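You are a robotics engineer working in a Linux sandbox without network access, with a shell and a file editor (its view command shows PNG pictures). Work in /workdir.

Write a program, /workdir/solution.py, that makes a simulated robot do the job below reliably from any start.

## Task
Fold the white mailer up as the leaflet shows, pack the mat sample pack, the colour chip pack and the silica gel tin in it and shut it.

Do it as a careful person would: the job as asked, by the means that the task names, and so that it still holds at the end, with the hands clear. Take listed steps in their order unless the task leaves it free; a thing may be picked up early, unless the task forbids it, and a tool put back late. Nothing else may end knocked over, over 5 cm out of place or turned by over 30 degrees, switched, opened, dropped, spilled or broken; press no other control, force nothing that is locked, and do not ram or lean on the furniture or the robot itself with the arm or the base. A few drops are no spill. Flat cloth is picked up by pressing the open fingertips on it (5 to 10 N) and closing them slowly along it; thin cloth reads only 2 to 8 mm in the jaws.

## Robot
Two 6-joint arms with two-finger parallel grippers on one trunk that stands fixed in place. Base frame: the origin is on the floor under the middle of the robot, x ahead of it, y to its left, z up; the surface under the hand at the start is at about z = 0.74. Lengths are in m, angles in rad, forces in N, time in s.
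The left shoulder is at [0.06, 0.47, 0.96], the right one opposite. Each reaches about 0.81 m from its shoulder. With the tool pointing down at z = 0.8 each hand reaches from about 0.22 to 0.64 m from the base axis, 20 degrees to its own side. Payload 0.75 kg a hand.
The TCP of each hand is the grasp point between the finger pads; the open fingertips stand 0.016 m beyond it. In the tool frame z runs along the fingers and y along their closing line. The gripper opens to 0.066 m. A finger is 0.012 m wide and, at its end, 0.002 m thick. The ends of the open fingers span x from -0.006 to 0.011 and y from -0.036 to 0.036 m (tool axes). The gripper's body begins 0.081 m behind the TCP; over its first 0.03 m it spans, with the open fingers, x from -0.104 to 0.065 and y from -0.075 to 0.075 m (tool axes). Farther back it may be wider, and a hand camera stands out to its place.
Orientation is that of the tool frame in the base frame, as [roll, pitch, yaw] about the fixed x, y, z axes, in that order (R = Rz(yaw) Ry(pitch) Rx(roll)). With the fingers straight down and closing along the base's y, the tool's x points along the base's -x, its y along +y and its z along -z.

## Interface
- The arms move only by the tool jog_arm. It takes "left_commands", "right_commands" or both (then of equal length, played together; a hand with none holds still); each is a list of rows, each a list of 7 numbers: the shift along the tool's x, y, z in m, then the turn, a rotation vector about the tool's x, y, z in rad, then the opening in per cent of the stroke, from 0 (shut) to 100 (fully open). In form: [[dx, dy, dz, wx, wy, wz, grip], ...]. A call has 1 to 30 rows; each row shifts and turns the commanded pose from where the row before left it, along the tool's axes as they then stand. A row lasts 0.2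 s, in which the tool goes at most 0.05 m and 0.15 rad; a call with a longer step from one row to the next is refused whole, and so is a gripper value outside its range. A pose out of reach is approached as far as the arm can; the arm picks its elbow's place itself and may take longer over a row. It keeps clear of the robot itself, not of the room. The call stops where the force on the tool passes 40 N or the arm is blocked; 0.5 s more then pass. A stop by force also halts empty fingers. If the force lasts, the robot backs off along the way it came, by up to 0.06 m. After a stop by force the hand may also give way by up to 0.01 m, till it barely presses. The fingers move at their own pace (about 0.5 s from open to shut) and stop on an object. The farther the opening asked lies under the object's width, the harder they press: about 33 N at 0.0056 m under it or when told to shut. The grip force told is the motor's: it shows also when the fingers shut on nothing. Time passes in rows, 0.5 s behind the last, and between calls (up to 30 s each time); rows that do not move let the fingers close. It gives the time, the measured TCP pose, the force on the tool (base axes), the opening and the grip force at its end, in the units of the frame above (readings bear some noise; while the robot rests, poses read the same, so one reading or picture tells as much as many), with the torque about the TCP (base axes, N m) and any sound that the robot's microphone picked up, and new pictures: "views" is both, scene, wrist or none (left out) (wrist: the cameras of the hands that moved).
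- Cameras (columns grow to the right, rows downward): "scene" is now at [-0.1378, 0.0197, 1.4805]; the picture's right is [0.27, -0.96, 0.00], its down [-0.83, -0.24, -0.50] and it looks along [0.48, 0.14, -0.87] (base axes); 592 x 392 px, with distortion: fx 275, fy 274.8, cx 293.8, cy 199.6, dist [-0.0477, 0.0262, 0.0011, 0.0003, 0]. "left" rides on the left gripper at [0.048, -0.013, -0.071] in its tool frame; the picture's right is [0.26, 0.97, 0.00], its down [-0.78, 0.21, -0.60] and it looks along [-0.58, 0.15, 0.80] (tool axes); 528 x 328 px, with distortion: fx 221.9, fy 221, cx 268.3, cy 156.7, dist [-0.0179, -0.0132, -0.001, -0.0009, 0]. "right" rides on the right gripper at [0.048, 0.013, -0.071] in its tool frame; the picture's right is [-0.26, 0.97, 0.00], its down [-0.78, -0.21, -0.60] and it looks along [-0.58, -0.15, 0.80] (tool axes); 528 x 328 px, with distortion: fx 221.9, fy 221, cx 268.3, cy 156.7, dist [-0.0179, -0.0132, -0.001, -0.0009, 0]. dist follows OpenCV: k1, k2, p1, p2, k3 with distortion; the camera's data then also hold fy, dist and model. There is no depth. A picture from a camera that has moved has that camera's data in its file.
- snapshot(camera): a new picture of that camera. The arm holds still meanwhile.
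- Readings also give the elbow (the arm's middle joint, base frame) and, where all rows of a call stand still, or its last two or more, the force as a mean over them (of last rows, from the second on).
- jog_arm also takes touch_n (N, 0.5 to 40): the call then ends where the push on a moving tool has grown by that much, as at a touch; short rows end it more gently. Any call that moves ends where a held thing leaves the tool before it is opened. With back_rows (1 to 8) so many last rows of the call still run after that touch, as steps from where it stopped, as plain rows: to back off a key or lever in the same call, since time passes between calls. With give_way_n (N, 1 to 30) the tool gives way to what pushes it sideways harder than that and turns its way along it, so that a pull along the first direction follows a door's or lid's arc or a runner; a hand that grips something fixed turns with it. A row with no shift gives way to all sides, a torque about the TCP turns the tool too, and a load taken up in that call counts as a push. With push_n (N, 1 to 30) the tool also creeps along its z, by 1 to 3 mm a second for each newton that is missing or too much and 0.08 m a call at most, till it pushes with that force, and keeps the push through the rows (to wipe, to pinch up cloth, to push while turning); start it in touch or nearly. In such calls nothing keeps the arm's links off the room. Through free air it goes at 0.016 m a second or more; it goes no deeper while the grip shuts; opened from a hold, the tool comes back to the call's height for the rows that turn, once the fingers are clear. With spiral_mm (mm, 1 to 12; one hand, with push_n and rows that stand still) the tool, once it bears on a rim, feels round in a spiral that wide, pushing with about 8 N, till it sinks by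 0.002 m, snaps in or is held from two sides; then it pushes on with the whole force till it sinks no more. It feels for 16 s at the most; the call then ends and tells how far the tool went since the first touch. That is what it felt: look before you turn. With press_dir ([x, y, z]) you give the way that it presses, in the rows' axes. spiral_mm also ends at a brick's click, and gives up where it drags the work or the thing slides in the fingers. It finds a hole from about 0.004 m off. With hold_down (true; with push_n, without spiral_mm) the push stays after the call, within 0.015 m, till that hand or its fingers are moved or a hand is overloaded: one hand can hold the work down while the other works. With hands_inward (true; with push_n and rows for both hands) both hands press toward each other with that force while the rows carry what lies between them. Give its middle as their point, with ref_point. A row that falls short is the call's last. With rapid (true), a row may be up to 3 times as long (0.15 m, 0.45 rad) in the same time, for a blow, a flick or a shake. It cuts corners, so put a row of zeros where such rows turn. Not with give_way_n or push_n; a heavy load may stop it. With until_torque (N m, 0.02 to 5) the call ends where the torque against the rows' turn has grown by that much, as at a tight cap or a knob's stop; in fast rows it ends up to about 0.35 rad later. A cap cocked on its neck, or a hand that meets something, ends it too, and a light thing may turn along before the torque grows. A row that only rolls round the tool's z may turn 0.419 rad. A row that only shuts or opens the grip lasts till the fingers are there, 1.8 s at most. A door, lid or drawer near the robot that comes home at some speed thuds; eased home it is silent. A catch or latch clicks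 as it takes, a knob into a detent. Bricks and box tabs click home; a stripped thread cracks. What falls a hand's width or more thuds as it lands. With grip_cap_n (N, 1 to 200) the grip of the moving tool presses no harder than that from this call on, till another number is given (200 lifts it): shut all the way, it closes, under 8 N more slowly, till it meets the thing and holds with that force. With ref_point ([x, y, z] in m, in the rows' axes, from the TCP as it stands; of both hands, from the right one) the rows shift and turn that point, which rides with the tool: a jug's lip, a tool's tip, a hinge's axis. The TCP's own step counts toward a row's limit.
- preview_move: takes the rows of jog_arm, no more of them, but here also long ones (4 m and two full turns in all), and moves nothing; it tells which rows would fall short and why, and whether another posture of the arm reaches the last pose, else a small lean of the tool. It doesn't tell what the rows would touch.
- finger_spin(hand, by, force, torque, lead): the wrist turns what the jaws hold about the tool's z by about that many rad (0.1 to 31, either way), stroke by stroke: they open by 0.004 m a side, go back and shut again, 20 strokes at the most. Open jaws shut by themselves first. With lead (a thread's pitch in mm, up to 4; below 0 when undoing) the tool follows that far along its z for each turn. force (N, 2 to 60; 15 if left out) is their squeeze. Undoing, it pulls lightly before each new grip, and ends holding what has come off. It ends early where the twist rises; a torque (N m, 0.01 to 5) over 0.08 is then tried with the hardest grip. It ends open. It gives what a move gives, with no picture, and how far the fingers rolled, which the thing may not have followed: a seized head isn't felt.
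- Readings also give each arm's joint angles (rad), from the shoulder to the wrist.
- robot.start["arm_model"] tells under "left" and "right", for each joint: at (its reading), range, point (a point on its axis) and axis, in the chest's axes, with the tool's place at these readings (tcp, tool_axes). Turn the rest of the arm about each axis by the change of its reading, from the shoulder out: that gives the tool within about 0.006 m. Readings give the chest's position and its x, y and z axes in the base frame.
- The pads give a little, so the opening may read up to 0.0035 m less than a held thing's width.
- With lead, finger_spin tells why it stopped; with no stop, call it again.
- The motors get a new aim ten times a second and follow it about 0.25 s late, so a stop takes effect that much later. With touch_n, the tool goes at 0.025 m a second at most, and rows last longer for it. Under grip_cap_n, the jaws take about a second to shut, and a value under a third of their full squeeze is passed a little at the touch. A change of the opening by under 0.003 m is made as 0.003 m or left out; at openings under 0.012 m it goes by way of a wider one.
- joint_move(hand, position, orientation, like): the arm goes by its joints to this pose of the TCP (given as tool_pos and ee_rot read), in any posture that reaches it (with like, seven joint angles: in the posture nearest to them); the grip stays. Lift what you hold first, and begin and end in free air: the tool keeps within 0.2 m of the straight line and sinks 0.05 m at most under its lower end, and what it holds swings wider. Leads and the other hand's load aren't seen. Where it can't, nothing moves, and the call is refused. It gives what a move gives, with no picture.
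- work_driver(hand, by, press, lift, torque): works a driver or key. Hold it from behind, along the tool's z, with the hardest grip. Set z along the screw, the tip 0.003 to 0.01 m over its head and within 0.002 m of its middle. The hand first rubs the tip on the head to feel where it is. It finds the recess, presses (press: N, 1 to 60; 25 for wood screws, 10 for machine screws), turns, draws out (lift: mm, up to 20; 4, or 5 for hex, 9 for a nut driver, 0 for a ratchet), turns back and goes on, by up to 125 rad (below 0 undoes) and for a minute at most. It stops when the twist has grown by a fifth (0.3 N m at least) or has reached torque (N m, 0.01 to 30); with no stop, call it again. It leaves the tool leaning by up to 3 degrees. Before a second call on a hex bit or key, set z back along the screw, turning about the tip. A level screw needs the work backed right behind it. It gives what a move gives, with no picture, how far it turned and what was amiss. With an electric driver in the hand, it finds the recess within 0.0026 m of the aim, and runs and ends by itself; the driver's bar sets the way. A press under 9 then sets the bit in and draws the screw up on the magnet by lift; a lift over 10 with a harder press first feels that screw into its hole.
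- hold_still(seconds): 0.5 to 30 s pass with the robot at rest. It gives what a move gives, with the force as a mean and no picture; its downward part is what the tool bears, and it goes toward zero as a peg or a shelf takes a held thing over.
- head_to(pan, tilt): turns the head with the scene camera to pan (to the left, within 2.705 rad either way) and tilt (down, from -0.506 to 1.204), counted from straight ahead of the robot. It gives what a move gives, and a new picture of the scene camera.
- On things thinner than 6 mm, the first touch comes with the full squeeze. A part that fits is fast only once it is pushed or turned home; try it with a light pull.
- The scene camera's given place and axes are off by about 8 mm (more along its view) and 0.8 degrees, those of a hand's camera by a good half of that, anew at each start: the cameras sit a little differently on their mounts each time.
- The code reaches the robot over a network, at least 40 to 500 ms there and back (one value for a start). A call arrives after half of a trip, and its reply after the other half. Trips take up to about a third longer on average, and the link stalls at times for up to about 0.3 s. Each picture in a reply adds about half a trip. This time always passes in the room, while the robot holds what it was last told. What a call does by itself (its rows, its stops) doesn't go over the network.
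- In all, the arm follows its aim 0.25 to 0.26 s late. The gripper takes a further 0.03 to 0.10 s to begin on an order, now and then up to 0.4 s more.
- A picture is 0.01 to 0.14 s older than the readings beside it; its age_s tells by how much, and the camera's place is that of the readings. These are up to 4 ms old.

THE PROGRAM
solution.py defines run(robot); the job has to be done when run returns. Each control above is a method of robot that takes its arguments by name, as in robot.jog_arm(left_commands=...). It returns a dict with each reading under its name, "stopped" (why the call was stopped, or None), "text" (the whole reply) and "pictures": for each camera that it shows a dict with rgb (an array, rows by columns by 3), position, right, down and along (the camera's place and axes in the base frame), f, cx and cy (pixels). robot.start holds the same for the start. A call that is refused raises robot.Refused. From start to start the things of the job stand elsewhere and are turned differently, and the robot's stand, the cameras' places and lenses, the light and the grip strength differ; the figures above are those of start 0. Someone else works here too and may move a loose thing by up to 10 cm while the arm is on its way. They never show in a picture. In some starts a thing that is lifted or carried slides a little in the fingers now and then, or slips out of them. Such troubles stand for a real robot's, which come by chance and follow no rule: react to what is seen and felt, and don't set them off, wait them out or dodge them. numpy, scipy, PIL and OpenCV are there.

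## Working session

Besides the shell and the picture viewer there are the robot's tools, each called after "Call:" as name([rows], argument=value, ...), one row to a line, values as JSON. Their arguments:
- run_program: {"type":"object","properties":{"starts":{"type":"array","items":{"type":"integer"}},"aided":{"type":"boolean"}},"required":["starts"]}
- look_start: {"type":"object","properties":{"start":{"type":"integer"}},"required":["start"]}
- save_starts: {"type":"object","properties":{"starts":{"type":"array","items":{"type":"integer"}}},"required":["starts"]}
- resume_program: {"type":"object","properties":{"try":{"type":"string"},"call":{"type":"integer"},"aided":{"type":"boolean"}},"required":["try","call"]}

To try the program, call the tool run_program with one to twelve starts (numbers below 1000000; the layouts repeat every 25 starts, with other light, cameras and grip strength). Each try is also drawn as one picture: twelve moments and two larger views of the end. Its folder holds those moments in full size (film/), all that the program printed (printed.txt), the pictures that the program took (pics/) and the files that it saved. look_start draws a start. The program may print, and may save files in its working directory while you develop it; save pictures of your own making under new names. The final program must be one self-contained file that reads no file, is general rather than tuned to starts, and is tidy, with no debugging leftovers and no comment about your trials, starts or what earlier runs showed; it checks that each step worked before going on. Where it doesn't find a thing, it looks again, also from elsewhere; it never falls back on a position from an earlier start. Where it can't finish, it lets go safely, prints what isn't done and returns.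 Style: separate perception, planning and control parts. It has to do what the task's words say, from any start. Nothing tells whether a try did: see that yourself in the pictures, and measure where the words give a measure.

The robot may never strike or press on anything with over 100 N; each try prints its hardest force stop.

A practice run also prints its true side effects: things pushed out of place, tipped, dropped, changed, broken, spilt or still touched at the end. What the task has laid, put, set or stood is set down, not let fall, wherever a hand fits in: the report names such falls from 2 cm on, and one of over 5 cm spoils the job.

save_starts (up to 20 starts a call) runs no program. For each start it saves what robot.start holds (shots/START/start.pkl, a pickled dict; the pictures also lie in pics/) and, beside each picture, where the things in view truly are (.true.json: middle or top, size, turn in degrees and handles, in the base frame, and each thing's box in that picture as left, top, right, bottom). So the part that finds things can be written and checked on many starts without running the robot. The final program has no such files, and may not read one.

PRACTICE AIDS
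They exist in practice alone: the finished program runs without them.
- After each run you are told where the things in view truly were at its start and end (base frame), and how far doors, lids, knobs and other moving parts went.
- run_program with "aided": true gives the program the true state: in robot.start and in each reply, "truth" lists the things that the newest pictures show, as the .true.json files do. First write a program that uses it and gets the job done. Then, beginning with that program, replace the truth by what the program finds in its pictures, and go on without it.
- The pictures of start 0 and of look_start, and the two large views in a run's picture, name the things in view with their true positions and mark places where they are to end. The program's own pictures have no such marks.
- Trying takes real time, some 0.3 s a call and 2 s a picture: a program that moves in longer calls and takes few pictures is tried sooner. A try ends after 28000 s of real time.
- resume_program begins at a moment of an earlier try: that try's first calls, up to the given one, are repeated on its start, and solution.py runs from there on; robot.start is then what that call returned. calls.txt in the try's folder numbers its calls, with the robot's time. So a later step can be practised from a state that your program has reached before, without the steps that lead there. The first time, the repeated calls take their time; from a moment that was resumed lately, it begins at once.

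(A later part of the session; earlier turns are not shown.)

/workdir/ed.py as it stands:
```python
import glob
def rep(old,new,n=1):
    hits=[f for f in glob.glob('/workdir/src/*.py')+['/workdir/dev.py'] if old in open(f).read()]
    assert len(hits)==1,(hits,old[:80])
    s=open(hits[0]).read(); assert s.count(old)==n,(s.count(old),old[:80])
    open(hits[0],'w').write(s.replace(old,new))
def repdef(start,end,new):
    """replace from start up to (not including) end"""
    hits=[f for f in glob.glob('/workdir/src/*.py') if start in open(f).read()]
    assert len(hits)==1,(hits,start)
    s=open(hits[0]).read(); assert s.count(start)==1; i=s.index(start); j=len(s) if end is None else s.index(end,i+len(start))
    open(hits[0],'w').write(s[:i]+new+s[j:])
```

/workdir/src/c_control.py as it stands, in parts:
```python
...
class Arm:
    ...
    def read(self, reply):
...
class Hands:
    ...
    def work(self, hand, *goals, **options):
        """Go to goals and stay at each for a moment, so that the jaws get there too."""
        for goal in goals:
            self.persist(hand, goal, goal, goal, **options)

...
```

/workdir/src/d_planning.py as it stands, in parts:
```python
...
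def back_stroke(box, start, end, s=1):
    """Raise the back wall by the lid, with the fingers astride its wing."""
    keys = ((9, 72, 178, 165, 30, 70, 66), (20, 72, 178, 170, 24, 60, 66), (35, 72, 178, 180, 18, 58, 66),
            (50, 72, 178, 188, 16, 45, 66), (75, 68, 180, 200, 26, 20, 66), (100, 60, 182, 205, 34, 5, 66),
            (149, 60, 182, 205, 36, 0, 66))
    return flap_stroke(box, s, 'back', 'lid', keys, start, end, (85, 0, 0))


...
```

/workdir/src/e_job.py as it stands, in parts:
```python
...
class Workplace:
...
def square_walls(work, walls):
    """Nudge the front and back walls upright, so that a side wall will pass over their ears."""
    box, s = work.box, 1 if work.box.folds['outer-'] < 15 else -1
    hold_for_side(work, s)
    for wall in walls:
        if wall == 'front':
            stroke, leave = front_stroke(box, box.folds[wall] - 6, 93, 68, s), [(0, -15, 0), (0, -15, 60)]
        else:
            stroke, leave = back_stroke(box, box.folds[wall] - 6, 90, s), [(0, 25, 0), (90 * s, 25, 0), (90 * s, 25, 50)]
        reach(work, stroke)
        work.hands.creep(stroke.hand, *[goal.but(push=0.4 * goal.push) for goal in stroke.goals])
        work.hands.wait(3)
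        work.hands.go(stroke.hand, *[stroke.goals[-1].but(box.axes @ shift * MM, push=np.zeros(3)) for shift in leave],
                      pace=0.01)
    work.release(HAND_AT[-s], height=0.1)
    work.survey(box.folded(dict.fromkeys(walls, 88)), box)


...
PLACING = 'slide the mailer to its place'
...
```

```bash
cd /workdir && sed -n 796,947p src/e_job.py; sed -n 414,463p src/e_job.py; grep -n "BENCH" src/*.py
```

```text
# ======================================================================================

PLACING = 'slide the mailer to its place'


class Job:
    """Chooses each step by what was seen after the one before, so that a step that failed is done again."""

    TRIES = 8

    def __init__(self, robot):
        self.work, self.tries = Workplace(robot), Counter()
        self.failed = False

    def steps(self):
        """What is still to do, in order: a name for each step, and what does it."""
        work = self.work
        if work.lost:
            yield 'find the mailer again', work.survey
        if not work.calibrated:
            yield 'calibrate the arms', partial(work.calibrate, 3)
        for name in PACK_SIZES:
            if name not in work.packs and name not in work.packed:
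                yield f'find the {name}', partial(recover, work, name) if work.loading else partial(work.seek_pack, name)
        yield from self.arranging()
        if work.calibrated < 2:
            yield 'calibrate the arms at the bench', partial(work.calibrate, 5)
        yield from self.folding()
        yield from self.packing()
        yield from self.shutting()

    def leeway(self):
        """How far the mailer may stand from its place, and by how many degrees it may be turned."""
        work, folds = self.work, self.work.box.folds
        if folds['lid'] > 20 if work.locked else folds['outer+'] + folds['outer-'] > 15:
            return np.inf, np.inf           # it offers no hold by which to slide it
        if self.tries[PLACING] == 0 and self.failed:
            return 0.007, 3
        if len(work.locked) == 2 and folds['lid'] < -28 and any(abs(pack.y) < 0.3 for pack in work.packs.values()):
            return 0.06, 12
        return (0.011, 4) if self.tries[PLACING] < 2 and work.calibrated > 1 and folds['front'] < 30 else (0.02, 7)

    def arranging(self):
        work, folds = self.work, self.work.box.folds
        lifting = folds['front'] > STARTED and folds['back'] < PROPPED      # the tuck flap may catch under the leaflet
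        gap = (22 + 10 * self.tries['prop the back wall'] if lifting else 15) * MM
        bench = bench_for(work.box, work.bounds, gap)
        cramped = lifting and self.tries[PLACING] < 2 and leaflet_gap(work.box, work.bounds) < gap - 7 * MM
        astray = cramped or np.any(np.greater(work.box.away_from(bench), self.leeway()))
        if astray or folds['front'] < 30:
            area = work_area(slide_poses(work.box, bench, work.bounds))
            for pack in sorted(work.packs.values(), key=lambda pack: -abs(pack.y)):
                if pack.gap(area) < 0.008:
                    yield f'set aside the {pack.name}', partial(set_aside, work, pack.name, area)
        if astray:
            yield PLACING, partial(shift_by_wall, work, bench, *work.locked) if work.locked else partial(slide, work, bench)

    def folding(self):
        work, folds = self.work, self.work.box.folds
        for s in (-1, 1):
            name = f'start the {HAND_AT[s]} inner wall'
            enough = 12 if folds['front'] < STARTED and self.tries[name] < 4 else 8
            if folds['outer' + MARK[s]] < 15 and folds['inner' + MARK[s]] < enough:
                yield name, partial(pinch_up, work, HAND_AT[s], 'inner' + MARK[s], (163 * s, 0), 90, 34, 7.5)
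        if not work.locked:
            yield from self.raising()
        yield from self.locking()

    def raising(self):
        work, folds = self.work, self.work.box.folds
        if folds['front'] < STARTED:
            yield 'start the front wall', partial(pinch_up, work, 'right', 'front', (75, -49.5), 180, 31, 9)
        if folds['back'] < PROPPED:
            yield 'prop the back wall', partial(prop_back, work)
        for wall, step in (('front', raise_front), ('back', raise_back)):
            weak = folds[wall] < 75 or self.tries[f'raise the {wall} wall'] < 4
            if weak and wall not in work.upright and max(folds[f'{wall} ear{mark}'] for mark in '+-') < 45:
                yield f'raise the {wall} wall', partial(step, work)

    def locking(self):
        work, folds = self.work, self.work.box.folds
        for s in (-1, 1):
            walls = [wall for wall in ('front', 'back') if folds[f'{wall} ear{MARK[s]}'] < 68]
            if walls and folds['outer' + MARK[s]] < 15:
                yield f'turn the {HAND_AT[s]} ears in', partial(turn_ears_in, work, s, walls)
        walls = [wall for wall in ('front', 'back') if folds[wall] < 85]
        if walls and not work.locked and self.tries['square the walls'] < 2 + self.tries['lock the left side wall']:
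            yield 'square the walls', partial(square_walls, work, walls)
        for s in (-1, 1):
            if s not in work.locked:
                if work.locked:
                    yield from self.clearing_lid()
                if folds['outer' + MARK[s]] < 30:
                    yield f'raise the {HAND_AT[s]} side wall', partial(raise_side, work, s)
                yield f'lock the {HAND_AT[s]} side wall', partial(roll_side, work, s)

    def clearing_lid(self):
        """Once a side holds the back wall, the lid can be bent out of the hands' way."""
        if self.work.box.folds['lid'] > -28:
            yield 'bend the lid back', partial(swing_lid, self.work, -66, -38, 20)

    def packing(self):
        for name in PACK_SIZES:
            if name not in self.work.packed:
                yield from self.clearing_lid()
                yield f'pack the {name}', partial(put_in, self.work, name)

    def shutting(self):
        work, folds = self.work, self.work.box.folds
        if folds['lid'] < -15:
            yield 'set the lid upright', partial(swing_lid, work, 14, 0, 10)
        if folds['lid'] < 20 or (folds['lid'] < 60 and min(folds['wing+'], folds['wing-']) < 70):
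            yield 'turn the wings in', partial(turn_wings_in, work)
        if folds['lid'] < 72 and folds['tuck'] < 35:
            yield 'bend the tuck flap', partial(bend_tuck, work)
        if not tucked(work.box):
            if folds['lid'] > (46 if self.tries['lift the lid again'] < self.tries['shut the lid'] else 56):
                yield 'lift the lid again', partial(lift_lid, work)
            yield 'shut the lid', partial(shut_lid, work)
        if not self.tries['press the lid home'] or folds['lid'] < 82:
            yield 'press the lid home', partial(press_lid, work)

    def attempt(self, name, step):
        """Do a step. If it breaks off, get the hands clear and see how things stand."""
        self.tries[name] += 1
        if not name.startswith(('find', 'set aside', PLACING)):
            self.failed, self.tries[PLACING] = False, 0
        try:
            step()
            if name.startswith('find'):
                self.tries[name] = 0
        except (Trouble, ValueError) as trouble:
            print(f'Could not {name}: {trouble}.')
            self.work.let_go()
            self.work.lost = self.work.calibrated > 0
            self.failed = not isinstance(trouble, Slip)

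    def do(self):
        """Work until all is done or a step has failed too often. Gives the name of that step, or None."""
        for name, step in iter(lambda: next(self.steps(), None), None):
            if self.tries[name] >= self.TRIES:
                return name
            self.attempt(name, step)
        return None


def run(robot):
    job = Job(robot)
    undone = job.do()
    with suppress(Trouble):
        job.work.park()
    print(f'Not done: could not {undone}, nor the steps after it.' if undone else 'The mailer is packed and shut.')
# ----------------------------------------------------------------------- placing the blank

def slide(work, target):
    """Press on the blank with both hands and take it toward a target."""
    box, arms, hands = work.box, work.arms, work.hands
    places, tools, poses = plan_slide(slide_poses(box, target, work.bounds))
    paths = {hand: pressing(box.at(places[hand]), tools[hand]) for hand in SIDE}
    for hand, path in paths.items():
        work.travel(hand, path[0].but(UP * 0.05), *path)
    hands.move(paths, pace=0.012)
    work.bear_down(15.0, *SIDE)
    held = {hand: box.local(arms[hand].pose[0]) for hand in SIDE}
    hands.move({hand: [arms[hand].goal.but(pose.at(held[hand]) - box.at(held[hand])) for pose in poses]
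                for hand in SIDE}, pace=0.012)
    work.box = poses[-1]
    for _ in range(3):
        lags = {hand: (poses[-1].at(held[hand]) - arms[hand].pose[0]) * [1, 1, 0] for hand in SIDE}
        if max(map(np.linalg.norm, lags.values())) < 2.5 * MM:
            break
        hands.move({hand: [arms[hand].goal.but(np.clip(lags[hand], -0.012, 0.012))] for hand in SIDE}, pace=0.004)
    work.release(*SIDE)
    work.survey()


def grip_wall(work, s, height):
    hand, wall = HAND_AT[s], on_wall(work.box, s, height, 0.03)
    work.park(OTHER[hand])
    work.approach(hand, [wall.but((height - above) * MM * wall.axes[:, 2]) for above in (100, 75, height)])
    work.hands.work(hand, wall.but(opening=0.0), grip_cap_n=200)
    if not 5 * MM < work.arms[hand].opening < 14 * MM:
        raise Trouble('the side wall is not in the jaws')


def leave_wall(work, s):
    hand, arm = HAND_AT[s], work.arms[HAND_AT[s]]
    eased = arm.goal.but(tip=arm.pose[0], push=np.zeros(3))
    work.hands.work(hand, eased, eased.but(opening=0.03))
    work.hands.go(hand, eased.but(-0.08 * eased.axes[:, 2], opening=0.03), pace=0.012)


def shift_by_wall(work, target, *sides):
    """Grip one of these locked side walls and slide the box to a target."""
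    poses = slide_poses(work.box, target, work.bounds)
    ways = {s: [on_wall(pose, s, 44) for pose in poses] for s in sides}
    s = max(sides, key=lambda s: choose_bend(HAND_AT[s], ways[s])[1])
    grip_wall(work, s, 44)
    work.hands.go(HAND_AT[s], *ways[s], pace=0.01)
    work.hands.settle(HAND_AT[s], 2 * MM)
    work.box = target
    leave_wall(work, s)
src/d_planning.py:476:BENCH = Mailer(0.415, 0.0, -np.pi / 2)      # where the mailer is worked on: lid away from the robot
src/d_planning.py:494:    places = [kept_back(box.placed(BENCH.x, y, BENCH.yaw), bounds, gap) for y in (0.0, 0.025, -0.025)]
src/e_job.py:109:            box, score = find_mailer(view, self.box or BENCH)
```

```bash
cd /workdir && cat src/[a-e]_*.py > final.py && python -m pyflakes final.py; awk 'length>120{print FILENAME": "FNR": "length}' src/*.py; sed -n 1,50p src/a_geometry.py; grep -n "open(\|print(\|truth\|import " final.py; sed -n 476,544p src/d_planning.py
```

```text
src/e_job.py: 606: 121
src/e_job.py: 819: 121
src/e_job.py: 851: 124
"""Fold a roll-end mailer from its flat blank, pack three things in it and shut it.

Parts: geometry (arms and mailer), perception, control, planning and the job itself.
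Lengths are in metres and angles in radians, except in the mailer's own frame, where
places are given in millimetres and folds in degrees.
"""
import copy
from collections import Counter
from contextlib import suppress
from functools import partial
from itertools import product

import cv2
import numpy as np
from scipy import fft
from scipy.ndimage import gaussian_filter, map_coordinates, median_filter
from scipy.optimize import least_squares
from scipy.spatial.transform import Rotation

# ======================================================================================
# Geometry
# ======================================================================================

MM = 0.001
TABLE = 0.74
UP = np.array([0.0, 0.0, 1.0])
SIDE = {'left': 1.0, 'right': -1.0}
OTHER = {'left': 'right', 'right': 'left'}


class Trouble(Exception):
    """A step cannot be done as planned."""


def rot_x(angle):
    c, s = np.cos(angle), np.sin(angle)
    return np.array([[1, 0, 0], [0, c, -s], [0, s, c]])


def rot_y(angle):
    c, s = np.cos(angle), np.sin(angle)
    return np.array([[c, 0, s], [0, 1, 0], [-s, 0, c]])


def rot_z(angle):
    c, s = np.cos(angle), np.sin(angle)
    return np.array([[c, -s, 0], [s, c, 0], [0, 0, 1]])


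def turn(vector):
7:import copy
8:from collections import Counter
9:from contextlib import suppress
10:from functools import partial
11:from itertools import product
13:import cv2
14:import numpy as np
15:from scipy import fft
16:from scipy.ndimage import gaussian_filter, map_coordinates, median_filter
17:from scipy.optimize import least_squares
18:from scipy.spatial.transform import Rotation
2566:            print(f'Could not {name}: {trouble}.')
2585:    print(f'Not done: could not {undone}, nor the steps after it.' if undone else 'The mailer is packed and shut.')
BENCH = Mailer(0.415, 0.0, -np.pi / 2)      # where the mailer is worked on: lid away from the robot
NEAREST = 0.365                             # no nearer than this can its front flap be pinched
BALANCE = np.array([0.0, 70.0, 0.0])        # the blank is turned about this place


def leaflet_gap(mailer, bounds):
    """How far the mailer can go ahead before it meets the leaflet."""
    x, y, z = mailer.cloud().T
    return np.min(np.interp(y, bounds[:, 1], bounds[:, 0]) + LEAN * (z - TABLE) - x)


def kept_back(mailer, bounds, gap=15 * MM):
    """The mailer drawn toward the robot as far as it takes to stay clear of the leaflet."""
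    return mailer.placed(mailer.x - max(gap - leaflet_gap(mailer, bounds), 0), mailer.y, mailer.yaw)


def bench_for(box, bounds, gap):
    """Where a mailer of this shape is to stand."""
    places = [kept_back(box.placed(BENCH.x, y, BENCH.yaw), bounds, gap) for y in (0.0, 0.025, -0.025)]
    place = next((place for place in places if place.x > NEAREST + 0.01), max(places, key=lambda place: place.x))
    return place.placed(max(place.x, NEAREST - 0.025 * (box.folds['front'] > STARTED)), place.y, place.yaw)


def slide_poses(box, target, bounds):
    """The mailer's poses on the way to a target. A long turn is made in front of the robot."""
    swing, start, end = wrap(target.yaw - box.yaw), box.at(BALANCE), target.at(BALANCE)
    poses = []
    for share in np.linspace(0, 1, 13 + int(abs(swing) * 4)):
        yaw, middle = box.yaw + share * swing, start + share * (end - start)
        poses.append(box.placed(*(middle - rot_z(yaw) @ BALANCE * MM)[:2], yaw))
    return poses[:1] + [kept_back(pose, bounds) for pose in poses[1:-1]] + poses[-1:]


def lies_flat(box, place):
    """Whether fingertips at a place of the blank would bear on card that lies on the table."""
    flat = [PANELS[name] for name in PANELS if np.abs(box.face(name)[:, 2] - TABLE).max() < 7 * MM]
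    probes = place[:2] + box_points((-7, -7), (7, 7), 14)
    return np.all(np.max([panel.depth(probes) for panel in flat], 0) > -0.5)


def plan_slide(poses):
    """A place on the blank for each hand's fingertips, their axes, and the poses as far as they take it."""
    def takes(hand, pose, place, axes):
        tip, standing = pose.at(place), pose.cloud()
        around = Travel(hand, 0.0, standing[standing[:, 2] > TABLE + 0.022])
        return tip[0] > 0.275 and posture(hand, tip, axes) is not None and around.clearance(tip, axes, 0) > 4 * MM

    best = (1, 0.0, None, None)
    for middle, radius, elevation in ((70, 98, 66), (35, 98, 66), (0, 115, 66), (0, 140, 56)):
        tools = {hand: pointing(-85 * SIDE[hand], elevation) for hand in SIDE}
        for angle in np.radians(np.arange(0, 360, 10)):
            arm = radius * np.array([np.cos(angle), np.sin(angle), 0])
            places = {hand: [0, middle, CARD] + SIDE[hand] * arm for hand in SIDE}
            count, squareness = 0, np.inf
            for pose in poses if all(lies_flat(poses[0], place) for place in places.values()) else ():
                apart = (pose.axes @ arm)[1] / radius
                if apart < 0.76 or not all(takes(hand, pose, places[hand], tools[hand]) for hand in SIDE):
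                    break
                count, squareness = count + 1, min(squareness, apart)
            merit = squareness + middle * 5e-4 - 0.1 * (elevation < 66)
            best = max(best, (count, merit, places, tools), key=lambda option: option[:2])
    if best[0] < 2:
        raise Trouble('the mailer lies out of reach')
    return best[2], best[3], poses[:best[0]]


def on_wall(box, s, height, opening=0.0):
    """A grip from above on a side wall that is locked."""
    return Goal(box.at([94 * s, -3, height]), sided(box, s, 180, 93, -90, 18), opening)
python3.13: No module named pyflakes
```

```bash
cd /workdir && python - <<'E'
from ed import *
rep("""            stroke, leave = back_stroke(box, box.folds[wall] - 6, 90, s), [(0, 25, 0), (90 * s, 25, 0), (90 * s, 25, 50)]
""","""            stroke = back_stroke(box, box.folds[wall] - 6, 90, s)
            leave = [(0, 25, 0), (90 * s, 25, 0), (90 * s, 25, 50)]
""")
rep("""                yield f'find the {name}', partial(recover, work, name) if work.loading else partial(work.seek_pack, name)
""","""                yield f'find the {name}', partial(recover if work.loading else Workplace.seek_pack, work, name)
""")
rep("""        if astray:
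            yield PLACING, partial(shift_by_wall, work, bench, *work.locked) if work.locked else partial(slide, work, bench)
""","""        if astray:
            yield PLACING, partial(shift_by_wall if work.locked else slide, work, bench, *work.locked)
""")
E
awk 'length>120{print FILENAME": "FNR": "length}' src/*.py
cat src/[a-e]_*.py > final.py
python - <<'E'
import ast,re,collections
src=open('/workdir/final.py').read()
t=ast.parse(src)
names=collections.Counter(re.findall(r'[A-Za-z_]\w*',src))
defs=[]
for n in ast.walk(t):
    if isinstance(n,(ast.FunctionDef,ast.ClassDef)): defs.append(n.name)
for n in t.body:
    if isinstance(n,ast.Assign):
        for x in ast.walk(n):
            if isinstance(x,ast.Name) and isinstance(x.ctx,ast.Store): defs.append(x.id)
    if isinstance(n,(ast.Import,ast.ImportFrom)):
        defs+= [a.asname or a.name for a in n.names]
print('unused',[d for d in defs if names[d]<2])
# undefined names
import builtins,symtable
def walk(tab,top):
    for s in tab.get_symbols():
        if s.is_global() and s.is_referenced() and s.get_name() not in top and not hasattr(builtins,s.get_name()): print('undefined',s.get_name(),tab.get_name())
        if tab.get_type()=='function' and s.is_local() and not s.is_referenced() and not s.is_parameter() and not s.get_name().startswith(('_','.')) and not any(s.get_name() in [f for f in c.get_frees()] for c in tab.get_children() if c.get_type()=='function'): print('unused local',s.get_name(),tab.get_name())
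    for c in tab.get_children(): walk(c,top)
tab=symtable.symtable(src,'f','exec'); walk(tab,{s.get_name() for s in tab.get_symbols() if s.is_assigned() or s.is_imported() or s.is_namespace()})
E
grep -n "#" final.py | grep -v "=====\|-----" | head -80
```

```text
unused []
unused local cast find_mailer
unused local shape find_mailer
unused local frames residuals
unused local worked track
unused local tucked_ears track
unused local index move
unused local end move
unused local first move
unused local rest way_back
unused local probes lies_flat
unused local share bear_down
unused local shift drag
unused local arms slide
unused local places slide
unused local tools slide
unused local held slide
unused local poses shift_by_wall
unused local wing way
unused local grip lift_lid
unused local first shut_lid
21:# Geometry
79:TIP = np.array([3.7, 0.0, 15.5]) * MM        # middle between the fingers' ends, from the TCP
166:# Its frame: X along the base's long side, Y toward the lid, Z up from the table.
307:# Perception
321:        if white[2] < 110 or np.ptp(white / usual) > leeway * white[2] / usual[2]:      # nothing white is in view
761:MOUNT_DOUBT = np.repeat([3.5 * MM, 0.006], 3)       # how far a hand's camera may sit from its given place
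877:# Control
880:GIVE = np.array([11, 2.6, 2.5, 12, 4, 30]) * 1e-3         # rad by which a joint yields to 1 N m
881:STICK = np.array([2.2, 3.2, 2.2, 2.4, 2.8, 2.2]) * 1e-3   # rad by which friction holds it back
882:GRIND = np.array([0, 1.25, 1.1, 0, 0, 0]) * 1e-3          # and how that grows per N m of load
1098:# Planning
1123:LEAN = 0.25         # the leaflet leans back by at least this part of the height
1135:    DECK = (0.215, 0.835)         # the deck ends at this x, and this is its top
1240:STARTED = 10                    # the fold from which a fingertip gets under a flap
1241:PROPPED = 24                    # the back wall's fold from which the lid is clear of the table
1242:OVERBENT = 151                  # the fold from which a wall springs back to upright
1243:CREASE_STRENGTH = 1.15          # N m for each metre of crease while it gives
1314:        if name in ('front', 'back'):       # folded this far, a wall has to bend its ears back as well
1385:    for goal in stroke.goals:       # the ear of a wall that leans out hangs low
1531:    for margin, length in ((0.028, 1.0), (0.016, 0.6)):         # pressed near its leading edge, the pack would tip
1570:BENCH = Mailer(0.415, 0.0, -np.pi / 2)      # where the mailer is worked on: lid away from the robot
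1571:NEAREST = 0.365                             # no nearer than this can its front flap be pinched
1572:BALANCE = np.array([0.0, 70.0, 0.0])        # the blank is turned about this place
1642:# The workplace: what is known of the things, and moving and looking among them
1897:# The steps
2434:# The job
2470:            return np.inf, np.inf           # it offers no hold by which to slide it
2479:        lifting = folds['front'] > STARTED and folds['back'] < PROPPED      # the tuck flap may catch under the leaflet
```

```bash
cd /workdir && cp final.py solution.py && python -c "import ast;ast.parse(open('solution.py').read())" && wc solution.py
```

```text
  2586  15956 128975 solution.py
```

Call:
run_program(starts=[500,501,502,503,504,505,506,508,510,511,514,518], aided=false)

```text
start 500: the program ran to its end; ended at 2040 s after 1104 calls; force stops 0; side effects: none; picture: runs/140_start500/film.png
truly, at the start (base frame, m): white mailer middle [0.358, 0.015, 0.741], turned -119.0 degrees; mat sample pack middle [0.509, -0.293, 0.748], turned -3.0 degrees; white mailer inside top [0.362, 0.013, 0.743], turned -119.0 degrees; colour chip pack middle [0.315, 0.342, 0.748], turned 50.0 degrees; silica gel tin middle [0.536, 0.235, 0.748], turned -117.0 degrees; white mailer right outer wall middle [0.295, -0.097, 0.741], turned to -0.0 degrees (shut 90.0, open 0.0); white mailer right back ear middle [0.371, -0.128, 0.741], turned to 0.0 degrees (shut 90.0, open 0.0); white mailer right wall top middle [0.278, -0.127, 0.741], turned to 0.0 degrees (shut 90.0, open 0.0); white mailer back wall middle [0.431, -0.026, 0.741], turned to -0.0 degrees (shut 90.0, open 0.0); white mailer right inner wall middle [0.262, -0.156, 0.741],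 turned to 0.0 degrees (shut 90.0, open 0.0); white mailer right front ear middle [0.229, -0.048, 0.741], turned to -0.0 degrees (shut 90.0, open 0.0); white mailer right lid wing middle [0.448, -0.161, 0.741], turned to 0.0 degrees (shut 90.0, open 0.0); white mailer front wall middle [0.286, 0.056, 0.741], turned to 0.0 degrees (shut 90.0, open 0.0); white mailer lid middle [0.501, -0.066, 0.741], turned to -0.0 degrees (shut 90.0, open 0.0); white mailer left front ear middle [0.345, 0.158, 0.741], turned to -0.0 degrees (shut 90.0, open 0.0); white mailer left back ear middle [0.487, 0.078, 0.741], turned to 0.0 degrees (shut 90.0, open 0.0)
truly, at the end (base frame, m): white mailer right wall top middle [0.424, -0.099, 0.803], turned to 81.6 degrees (shut 90.0, open 0.0); white mailer left wall top middle [0.431, 0.092, 0.803], turned to 88.6 degrees (shut 90.0, open 0.0); white mailer left front ear middle [0.401, 0.093, 0.771], turned to 89.4 degrees (shut 90.0, open 0.0); white mailer right inner wall middle [0.424, -0.095, 0.774], turned to 97.7 degrees (shut 90.0, open 0.0); white mailer left outer wall middle [0.431, 0.095, 0.772], turned to 89.5 degrees (shut 90.0, open 0.0); white mailer left inner wall middle [0.431, 0.088, 0.773], turned to 90.7 degrees (shut 90.0, open 0.0); white mailer left lid wing middle [0.432, 0.084, 0.778], turned to 89.0 degrees (shut 90.0, open 0.0)
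truly, parts that move: white mailer right outer wall turns from 90 (shut) to 0 (open) degrees: -0 at the start, -0.2 to 90.4 on the way, 89.6 at the end; white mailer right back ear turns from 90 (shut) to 0 (open) degrees: 0 at the start, -28.9 to 140.5 on the way, 89.5 at the end; white mailer right wall top turns from 90 (shut) to 0 (open) degrees: 0 at the start, -0.1 to 98.4 on the way, 81.6 at the end; white mailer back wall turns from 90 (shut) to 0 (open) degrees: -0 at the start, -0.4 to 148.4 on the way, 91.1 at the end; white mailer right inner wall turns from 90 (shut) to 0 (open) degrees: 0 at the start, 0 to 109.6 on the way, 97.7 at the end; white mailer right front ear turns from 90 (shut) to 0 (open) degrees: -0 at the start, -19.6 to 140.2 on the way, 89.5 at the end; white mailer right lid wing turns from 90 (shut) to 0 (open) degrees: 0 at the start, 0 to 97.8 on the way, 89 at the end; white mailer front wall turns from 90 (shut) to 0 (open) degrees: 0 at the start, 0 to 143.4 on the way, 89.2 at the end
The mailer is packed and shut.

start 501: the program ran to its end; ended at 2121 s after 1109 calls; force stops 0; side effects: none; picture: runs/140_start501/film.png
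truly, at the start (base frame, m): white mailer middle [0.471, 0.023, 0.741], turned 69.0 degrees; mat sample pack middle [0.342, -0.341, 0.748], turned -159.0 degrees; white mailer inside top [0.467, 0.024, 0.743], turned 69.0 degrees; colour chip pack middle [0.38, 0.337, 0.748], turned 89.0 degrees; silica gel tin middle [0.606, 0.306, 0.748], turned -153.0 degrees; white mailer left back ear middle [0.353, -0.058, 0.741], turned to 0.0 degrees (shut 90.0, open 0.0); white mailer left wall top middle [0.413, -0.129, 0.741], turned to 0.0 degrees (shut 90.0, open 0.0); white mailer left outer wall middle [0.425, -0.098, 0.741], turned to -0.0 degrees (shut 90.0, open 0.0); white mailer left inner wall middle [0.402, -0.16, 0.741], turned to 0.0 degrees (shut 90.0, open 0.0); white mailer left lid wing middle [0.278, -0.021, 0.741], turned to 0.0 degrees (shut 90.0, open 0.0); white mailer right lid wing middle [0.356, 0.184, 0.741], turned to 0.0 degrees (shut 90.0, open 0.0); white mailer right back ear middle [0.437, 0.162, 0.741], turned to 0.0 degrees (shut 90.0, open 0.0); white mailer back wall middle [0.393, 0.052, 0.741], turned to -0.0 degrees (shut 90.0, open 0.0); white mailer left front ear middle [0.506, -0.116, 0.741], turned to -0.0 degrees (shut 90.0, open 0.0); white mailer lid middle [0.317, 0.081, 0.741], turned to -0.0 degrees (shut 90.0, open 0.0); white mailer tuck flap middle [0.245, 0.109, 0.741], turned to -0.0 degrees (shut 90.0, open 0.0)
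truly, at the end (base frame, m): white mailer right wall top middle [0.436, -0.108, 0.802], turned to 93.3 degrees (shut 90.0, open 0.0); white mailer right outer wall middle [0.436, -0.112, 0.772], turned to 89.6 degrees (shut 90.0, open 0.0); white mailer right inner wall middle [0.435, -0.104, 0.772], turned to 86.0 degrees (shut 90.0, open 0.0); white mailer left wall top middle [0.423, 0.082, 0.803], turned to 87.7 degrees (shut 90.0, open 0.0); white mailer left outer wall middle [0.423, 0.085, 0.772], turned to 89.5 degrees (shut 90.0, open 0.0); white mailer left inner wall middle [0.424, 0.078, 0.773], turned to 91.6 degrees (shut 90.0, open 0.0); white mailer left lid wing middle [0.425, 0.074, 0.778], turned to 89.0 degrees (shut 90.0, open 0.0)
truly, parts that move: white mailer left back ear turns from 90 (shut) to 0 (open) degrees: 0 at the start, -27.8 to 138.9 on the way, 89.5 at the end; white mailer left wall top turns from 90 (shut) to 0 (open) degrees: 0 at the start, 0 to 93.6 on the way, 87.7 at the end; white mailer left outer wall turns from 90 (shut) to 0 (open) degrees: -0 at the start, -0.2 to 91.1 on the way, 89.5 at the end; white mailer left inner wall turns from 90 (shut) to 0 (open) degrees: 0 at the start, 0 to 112 on the way, 91.6 at the end; white mailer left lid wing turns from 90 (shut) to 0 (open) degrees: 0 at the start, 0 to 97.6 on the way, 89 at the end; white mailer right lid wing turns from 90 (shut) to 0 (open) degrees: 0 at the start, -0.1 to 96.8 on the way, 89 at the end; white mailer right back ear turns from 90 (shut) to 0 (open) degrees: 0 at the start, -27.8 to 144.7 on the way, 89.5 at the end; white mailer back wall turns from 90 (shut) to 0 (open) degrees: -0 at the start, -0.4 to 148 on the way, 91.2 at the end
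The mailer is packed and shut.

start 502: the program ran to its end; ended at 2351 s after 1211 calls; force stops 0; side effects: none; picture: runs/140_start502/film.png
truly, at the start (base frame, m): white mailer middle [0.324, -0.12, 0.741], turned -132.0 degrees; mat sample pack middle [0.402, -0.416, 0.748], turned 45.0 degrees; white mailer inside top [0.327, -0.123, 0.743], turned -132.0 degrees; colour chip pack middle [0.425, 0.288, 0.748], turned -54.0 degrees; silica gel tin middle [0.511, 0.147, 0.748], turned -39.0 degrees; white mailer left inner wall middle [0.454, 0.027, 0.741], turned to 0.0 degrees (shut 90.0, open 0.0); white mailer left front ear middle [0.341, 0.022, 0.741], turned to -0.0 degrees (shut 90.0, open 0.0); white mailer left wall top middle [0.432, 0.002, 0.741], turned to 0.0 degrees (shut 90.0, open 0.0); white mailer left outer wall middle [0.41, -0.023, 0.741], turned to -0.0 degrees (shut 90.0, open 0.0); white mailer back wall middle [0.386, -0.175, 0.741], turned to -0.0 degrees (shut 90.0, open 0.0); white mailer right outer wall middle [0.238, -0.216, 0.741], turned to -0.0 degrees (shut 90.0, open 0.0); white mailer right back ear middle [0.307, -0.262, 0.741], turned to 0.0 degrees (shut 90.0, open 0.0); white mailer front wall middle [0.262, -0.065, 0.741], turned to 0.0 degrees (shut 90.0, open 0.0); white mailer left back ear middle [0.463, -0.086, 0.741], turned to 0.0 degrees (shut 90.0, open 0.0); white mailer right wall top middle [0.216, -0.242, 0.741], turned to 0.0 degrees (shut 90.0, open 0.0); white mailer right front ear middle [0.185, -0.154, 0.741], turned to -0.0 degrees (shut 90.0, open 0.0)
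truly, at the end (base frame, m): white mailer left wall top middle [0.425, 0.092, 0.803], turned to 80.5 degrees (shut 90.0, open 0.0); white mailer right wall top middle [0.434, -0.098, 0.803], turned to 81.0 degrees (shut 90.0, open 0.0); white mailer left front ear middle [0.396, 0.091, 0.771], turned to 89.5 degrees (shut 90.0, open 0.0); white mailer left outer wall middle [0.425, 0.096, 0.772], turned to 89.6 degrees (shut 90.0, open 0.0); white mailer left inner wall middle [0.426, 0.088, 0.774], turned to 98.7 degrees (shut 90.0, open 0.0); white mailer left lid wing middle [0.427, 0.084, 0.778], turned to 89.0 degrees (shut 90.0, open 0.0); white mailer right inner wall middle [0.434, -0.094, 0.774], turned to 98.3 degrees (shut 90.0, open 0.0)
truly, parts that move: white mailer left inner wall turns from 90 (shut) to 0 (open) degrees: 0 at the start, 0 to 111 on the way, 98.7 at the end; white mailer left front ear turns from 90 (shut) to 0 (open) degrees: -0 at the start, -27.3 to 129.6 on the way, 89.5 at the end; white mailer left wall top turns from 90 (shut) to 0 (open) degrees: 0 at the start, -0.5 to 93.2 on the way, 80.5 at the end; white mailer left outer wall turns from 90 (shut) to 0 (open) degrees: -0 at the start, -0.2 to 90.6 on the way, 89.6 at the end; white mailer back wall turns from 90 (shut) to 0 (open) degrees: -0 at the start, -0.5 to 146.5 on the way, 91.2 at the end; white mailer right outer wall turns from 90 (shut) to 0 (open) degrees: -0 at the start, -0.2 to 90.4 on the way, 89.6 at the end; white mailer right back ear turns from 90 (shut) to 0 (open) degrees: 0 at the start, -24.3 to 139.1 on the way, 89.5 at the end; white mailer front wall turns from 90 (shut) to 0 (open) degrees: 0 at the start, 0 to 146.2 on the way, 89.2 at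 the end
Could not bend the lid back: the right hand does not reach all the way.
The mailer is packed and shut.

start 503: the program ran to its end; ended at 2521 s after 1164 calls; force stops 0; side effects: none; picture: runs/140_start503/film.png
truly, at the start (base frame, m): white mailer middle [0.395, 0.149, 0.741], turned 96.0 degrees; mat sample pack middle [0.427, -0.337, 0.748], turned 158.0 degrees; white mailer inside top [0.391, 0.149, 0.743], turned 96.0 degrees; colour chip pack middle [0.317, 0.409, 0.748], turned -133.0 degrees; silica gel tin middle [0.507, 0.401, 0.748], turned 135.0 degrees; white mailer left back ear middle [0.326, 0.023, 0.741], turned to 0.0 degrees (shut 90.0, open 0.0); white mailer left lid wing middle [0.243, 0.023, 0.741], turned to 0.0 degrees (shut 90.0, open 0.0); white mailer left outer wall middle [0.408, 0.021, 0.741], turned to -0.0 degrees (shut 90.0, open 0.0); white mailer left wall top middle [0.412, -0.013, 0.741], turned to 0.0 degrees (shut 90.0, open 0.0); white mailer back wall middle [0.312, 0.141, 0.741], turned to -0.0 degrees (shut 90.0, open 0.0); white mailer lid middle [0.231, 0.132, 0.741], turned to -0.0 degrees (shut 90.0, open 0.0); white mailer right inner wall middle [0.375, 0.344, 0.741], turned to 0.0 degrees (shut 90.0, open 0.0); white mailer right wall top middle [0.378, 0.311, 0.741], turned to 0.0 degrees (shut 90.0, open 0.0); white mailer left inner wall middle [0.415, -0.046, 0.741], turned to 0.0 degrees (shut 90.0, open 0.0); white mailer right front ear middle [0.464, 0.275, 0.741], turned to -0.0 degrees (shut 90.0, open 0.0); white mailer right outer wall middle [0.382, 0.278, 0.741], turned to -0.0 degrees (shut 90.0, open 0.0)
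truly, at the end (base frame, m): white mailer right wall top middle [0.419, -0.096, 0.802], turned to 93.7 degrees (shut 90.0, open 0.0); white mailer left wall top middle [0.413, 0.094, 0.802], turned to 90.9 degrees (shut 90.0, open 0.0); white mailer left front ear middle [0.383, 0.093, 0.771], turned to 89.4 degrees (shut 90.0, open 0.0); white mailer left outer wall middle [0.413, 0.098, 0.772], turned to 89.5 degrees (shut 90.0, open 0.0); white mailer right inner wall middle [0.419, -0.092, 0.772], turned to 85.6 degrees (shut 90.0, open 0.0); white mailer left lid wing middle [0.415, 0.087, 0.778], turned to 89.0 degrees (shut 90.0, open 0.0)
truly, parts that move: white mailer left back ear turns from 90 (shut) to 0 (open) degrees: 0 at the start, -28.2 to 132.3 on the way, 89.5 at the end; white mailer left lid wing turns from 90 (shut) to 0 (open) degrees: 0 at the start, 0 to 96.7 on the way, 89 at the end; white mailer left outer wall turns from 90 (shut) to 0 (open) degrees: -0 at the start, -0.2 to 90.5 on the way, 89.5 at the end; white mailer left wall top turns from 90 (shut) to 0 (open) degrees: 0 at the start, -0.2 to 98.4 on the way, 90.9 at the end; white mailer back wall turns from 90 (shut) to 0 (open) degrees: -0 at the start, -0.4 to 148.3 on the way, 91.2 at the end; white mailer lid turns from 90 (shut) to 0 (open) degrees: -0 at the start, -62.8 to 91.4 on the way, 91.4 at the end; white mailer right inner wall turns from 90 (shut) to 0 (open) degrees: 0 at the start, 0 to 106.5 on the way, 85.6 at the end; white mailer right wall top turns from 90 (shut) to 0 (open) degrees: 0 at the start, -0.3 to 98.8 on the way, 93.7 at the end
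Could not raise the back wall: the right hand does not reach all the way.
The mailer is packed and shut.

start 504: the program ran to its end; ended at 1880 s after 1107 calls; force stops 0; side effects: none; picture: runs/140_start504/film.png
truly, at the start (base frame, m): white mailer middle [0.317, 0.014, 0.741], turned -81.0 degrees; mat sample pack middle [0.493, -0.233, 0.748], turned -106.0 degrees; white mailer inside top [0.321, 0.014, 0.743], turned -81.0 degrees; colour chip pack middle [0.463, 0.312, 0.748], turned 12.0 degrees; silica gel tin middle [0.326, 0.387, 0.748], turned 12.0 degrees; white mailer right outer wall middle [0.338, -0.113, 0.741], turned to -0.0 degrees (shut 90.0, open 0.0); white mailer right wall top middle [0.344, -0.147, 0.741], turned to 0.0 degrees (shut 90.0, open 0.0); white mailer right back ear middle [0.417, -0.089, 0.741], turned to 0.0 degrees (shut 90.0, open 0.0); white mailer right front ear middle [0.256, -0.116, 0.741], turned to -0.0 degrees (shut 90.0, open 0.0); white mailer right inner wall middle [0.349, -0.18, 0.741], turned to 0.0 degrees (shut 90.0, open 0.0); white mailer back wall middle [0.399, 0.027, 0.741], turned to -0.0 degrees (shut 90.0, open 0.0); white mailer front wall middle [0.235, 0.0, 0.741], turned to -0.0 degrees (shut 90.0, open 0.0); white mailer right lid wing middle [0.497, -0.067, 0.741], turned to 0.0 degrees (shut 90.0, open 0.0); white mailer left lid wing middle [0.461, 0.149, 0.741], turned to 0.0 degrees (shut 90.0, open 0.0); white mailer lid middle [0.479, 0.041, 0.741], turned to -0.0 degrees (shut 90.0, open 0.0); white mailer left back ear middle [0.378, 0.144, 0.741], turned to 0.0 degrees (shut 90.0, open 0.0)
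truly, at the end (base frame, m): white mailer right wall top middle [0.416, -0.095, 0.802], turned to 93.1 degrees (shut 90.0, open 0.0); white mailer left wall top middle [0.412, 0.096, 0.803], turned to 89.4 degrees (shut 90.0, open 0.0); white mailer left front ear middle [0.383, 0.095, 0.771], turned to 89.4 degrees (shut 90.0, open 0.0); white mailer right outer wall middle [0.416, -0.098, 0.772], turned to 89.6 degrees (shut 90.0, open 0.0); white mailer left outer wall middle [0.412, 0.099, 0.772], turned to 89.5 degrees (shut 90.0, open 0.0); white mailer right inner wall middle [0.416, -0.091, 0.772], turned to 86.2 degrees (shut 90.0, open 0.0); white mailer left inner wall middle [0.413, 0.092, 0.773], turned to 89.9 degrees (shut 90.0, open 0.0); white mailer left lid wing middle [0.414, 0.088, 0.778], turned to 89.0 degrees (shut 90.0, open 0.0)
truly, parts that move: white mailer right outer wall turns from 90 (shut) to 0 (open) degrees: -0 at the start, -0.1 to 90.4 on the way, 89.6 at the end; white mailer right wall top turns from 90 (shut) to 0 (open) degrees: 0 at the start, 0 to 98.3 on the way, 93.1 at the end; white mailer right back ear turns from 90 (shut) to 0 (open) degrees: 0 at the start, -29.3 to 141.7 on the way, 89.5 at the end; white mailer right front ear turns from 90 (shut) to 0 (open) degrees: -0 at the start, -20.4 to 134.5 on the way, 89.5 at the end; white mailer right inner wall turns from 90 (shut) to 0 (open) degrees: 0 at the start, 0 to 109.5 on the way, 86.2 at the end; white mailer back wall turns from 90 (shut) to 0 (open) degrees: -0 at the start, -0.4 to 148.5 on the way, 91.1 at the end; white mailer front wall turns from 90 (shut) to 0 (open) degrees: -0 at the start, -0 to 143.7 on the way, 89.2 at the end; white mailer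 right lid wing turns from 90 (shut) to 0 (open) degrees: 0 at the start, 0 to 97.2 on the way, 89 at the end
Could not pack the silica gel tin: the silica gel tin is not where it was.
The mailer is packed and shut.

start 505: the program ran to its end; ended at 2294 s after 1301 calls; force stops 0; side effects: none; picture: runs/140_start505/film.png
truly, at the start (base frame, m): white mailer middle [0.268, 0.029, 0.741], turned -99.0 degrees; mat sample pack middle [0.519, -0.276, 0.748], turned 151.0 degrees; white mailer inside top [0.272, 0.029, 0.743], turned -99.0 degrees; colour chip pack middle [0.528, 0.235, 0.748], turned 35.0 degrees; silica gel tin middle [0.358, 0.313, 0.748], turned -143.0 degrees; white mailer right back ear middle [0.33, -0.1, 0.741], turned to 0.0 degrees (shut 90.0, open 0.0); white mailer back wall middle [0.35, 0.016, 0.741], turned to -0.0 degrees (shut 90.0, open 0.0); white mailer right lid wing middle [0.413, -0.104, 0.741], turned to 0.0 degrees (shut 90.0, open 0.0); white mailer lid middle [0.43, 0.004, 0.741], turned to -0.0 degrees (shut 90.0, open 0.0); white mailer right outer wall middle [0.248, -0.098, 0.741], turned to -0.0 degrees (shut 90.0, open 0.0); white mailer right wall top middle [0.242, -0.132, 0.741], turned to 0.0 degrees (shut 90.0, open 0.0); white mailer right inner wall middle [0.237, -0.164, 0.741], turned to 0.0 degrees (shut 90.0, open 0.0); white mailer tuck flap middle [0.507, -0.008, 0.741], turned to -0.0 degrees (shut 90.0, open 0.0); white mailer left back ear middle [0.367, 0.133, 0.741], turned to 0.0 degrees (shut 90.0, open 0.0); white mailer left inner wall middle [0.298, 0.223, 0.741], turned to 0.0 degrees (shut 90.0, open 0.0); white mailer left lid wing middle [0.447, 0.112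, 0.741], turned to 0.0 degrees (shut 90.0, open 0.0)
truly, at the end (base frame, m): white mailer right wall top middle [0.425, -0.098, 0.802], turned to 93.1 degrees (shut 90.0, open 0.0); white mailer left wall top middle [0.419, 0.092, 0.803], turned to 90.3 degrees (shut 90.0, open 0.0); white mailer right outer wall middle [0.425, -0.102, 0.772], turned to 89.6 degrees (shut 90.0, open 0.0); white mailer left front ear middle [0.389, 0.091, 0.771], turned to 89.4 degrees (shut 90.0, open 0.0); white mailer right inner wall middle [0.424, -0.094, 0.772], turned to 86.2 degrees (shut 90.0, open 0.0); white mailer left outer wall middle [0.419, 0.095, 0.772], turned to 89.5 degrees (shut 90.0, open 0.0); white mailer left inner wall middle [0.419, 0.088, 0.773], turned to 89.0 degrees (shut 90.0, open 0.0); white mailer left lid wing middle [0.42, 0.084, 0.778], turned to 88.9 degrees (shut 90.0, open 0.0)
truly, parts that move: white mailer right back ear turns from 90 (shut) to 0 (open) degrees: 0 at the start, -27.8 to 135.9 on the way, 89.5 at the end; white mailer back wall turns from 90 (shut) to 0 (open) degrees: -0 at the start, -0.3 to 147.8 on the way, 91.1 at the end; white mailer right lid wing turns from 90 (shut) to 0 (open) degrees: 0 at the start, 0 to 96.9 on the way, 88.9 at the end; white mailer lid turns from 90 (shut) to 0 (open) degrees: -0 at the start, -62.5 to 91.5 on the way, 91.5 at the end; white mailer right outer wall turns from 90 (shut) to 0 (open) degrees: -0 at the start, -0.1 to 90.4 on the way, 89.6 at the end; white mailer right wall top turns from 90 (shut) to 0 (open) degrees: 0 at the start, -0.8 to 98.4 on the way, 93.1 at the end; white mailer right inner wall turns from 90 (shut) to 0 (open) degrees: 0 at the start, 0 to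 107.2 on the way, 86.2 at the end; white mailer tuck flap turns from 90 (shut) to 0 (open) degrees: -0 at the start, -0 to 117 on the way, 88.1 at the end
Could not set aside the mat sample pack: the mat sample pack is not in the jaws.
Could not raise the back wall: the right hand does not reach all the way.
The mailer is packed and shut.

start 506: the program ran to its end; ended at 1956 s after 1110 calls; force stops 0; side effects: none; picture: runs/140_start506/film.png
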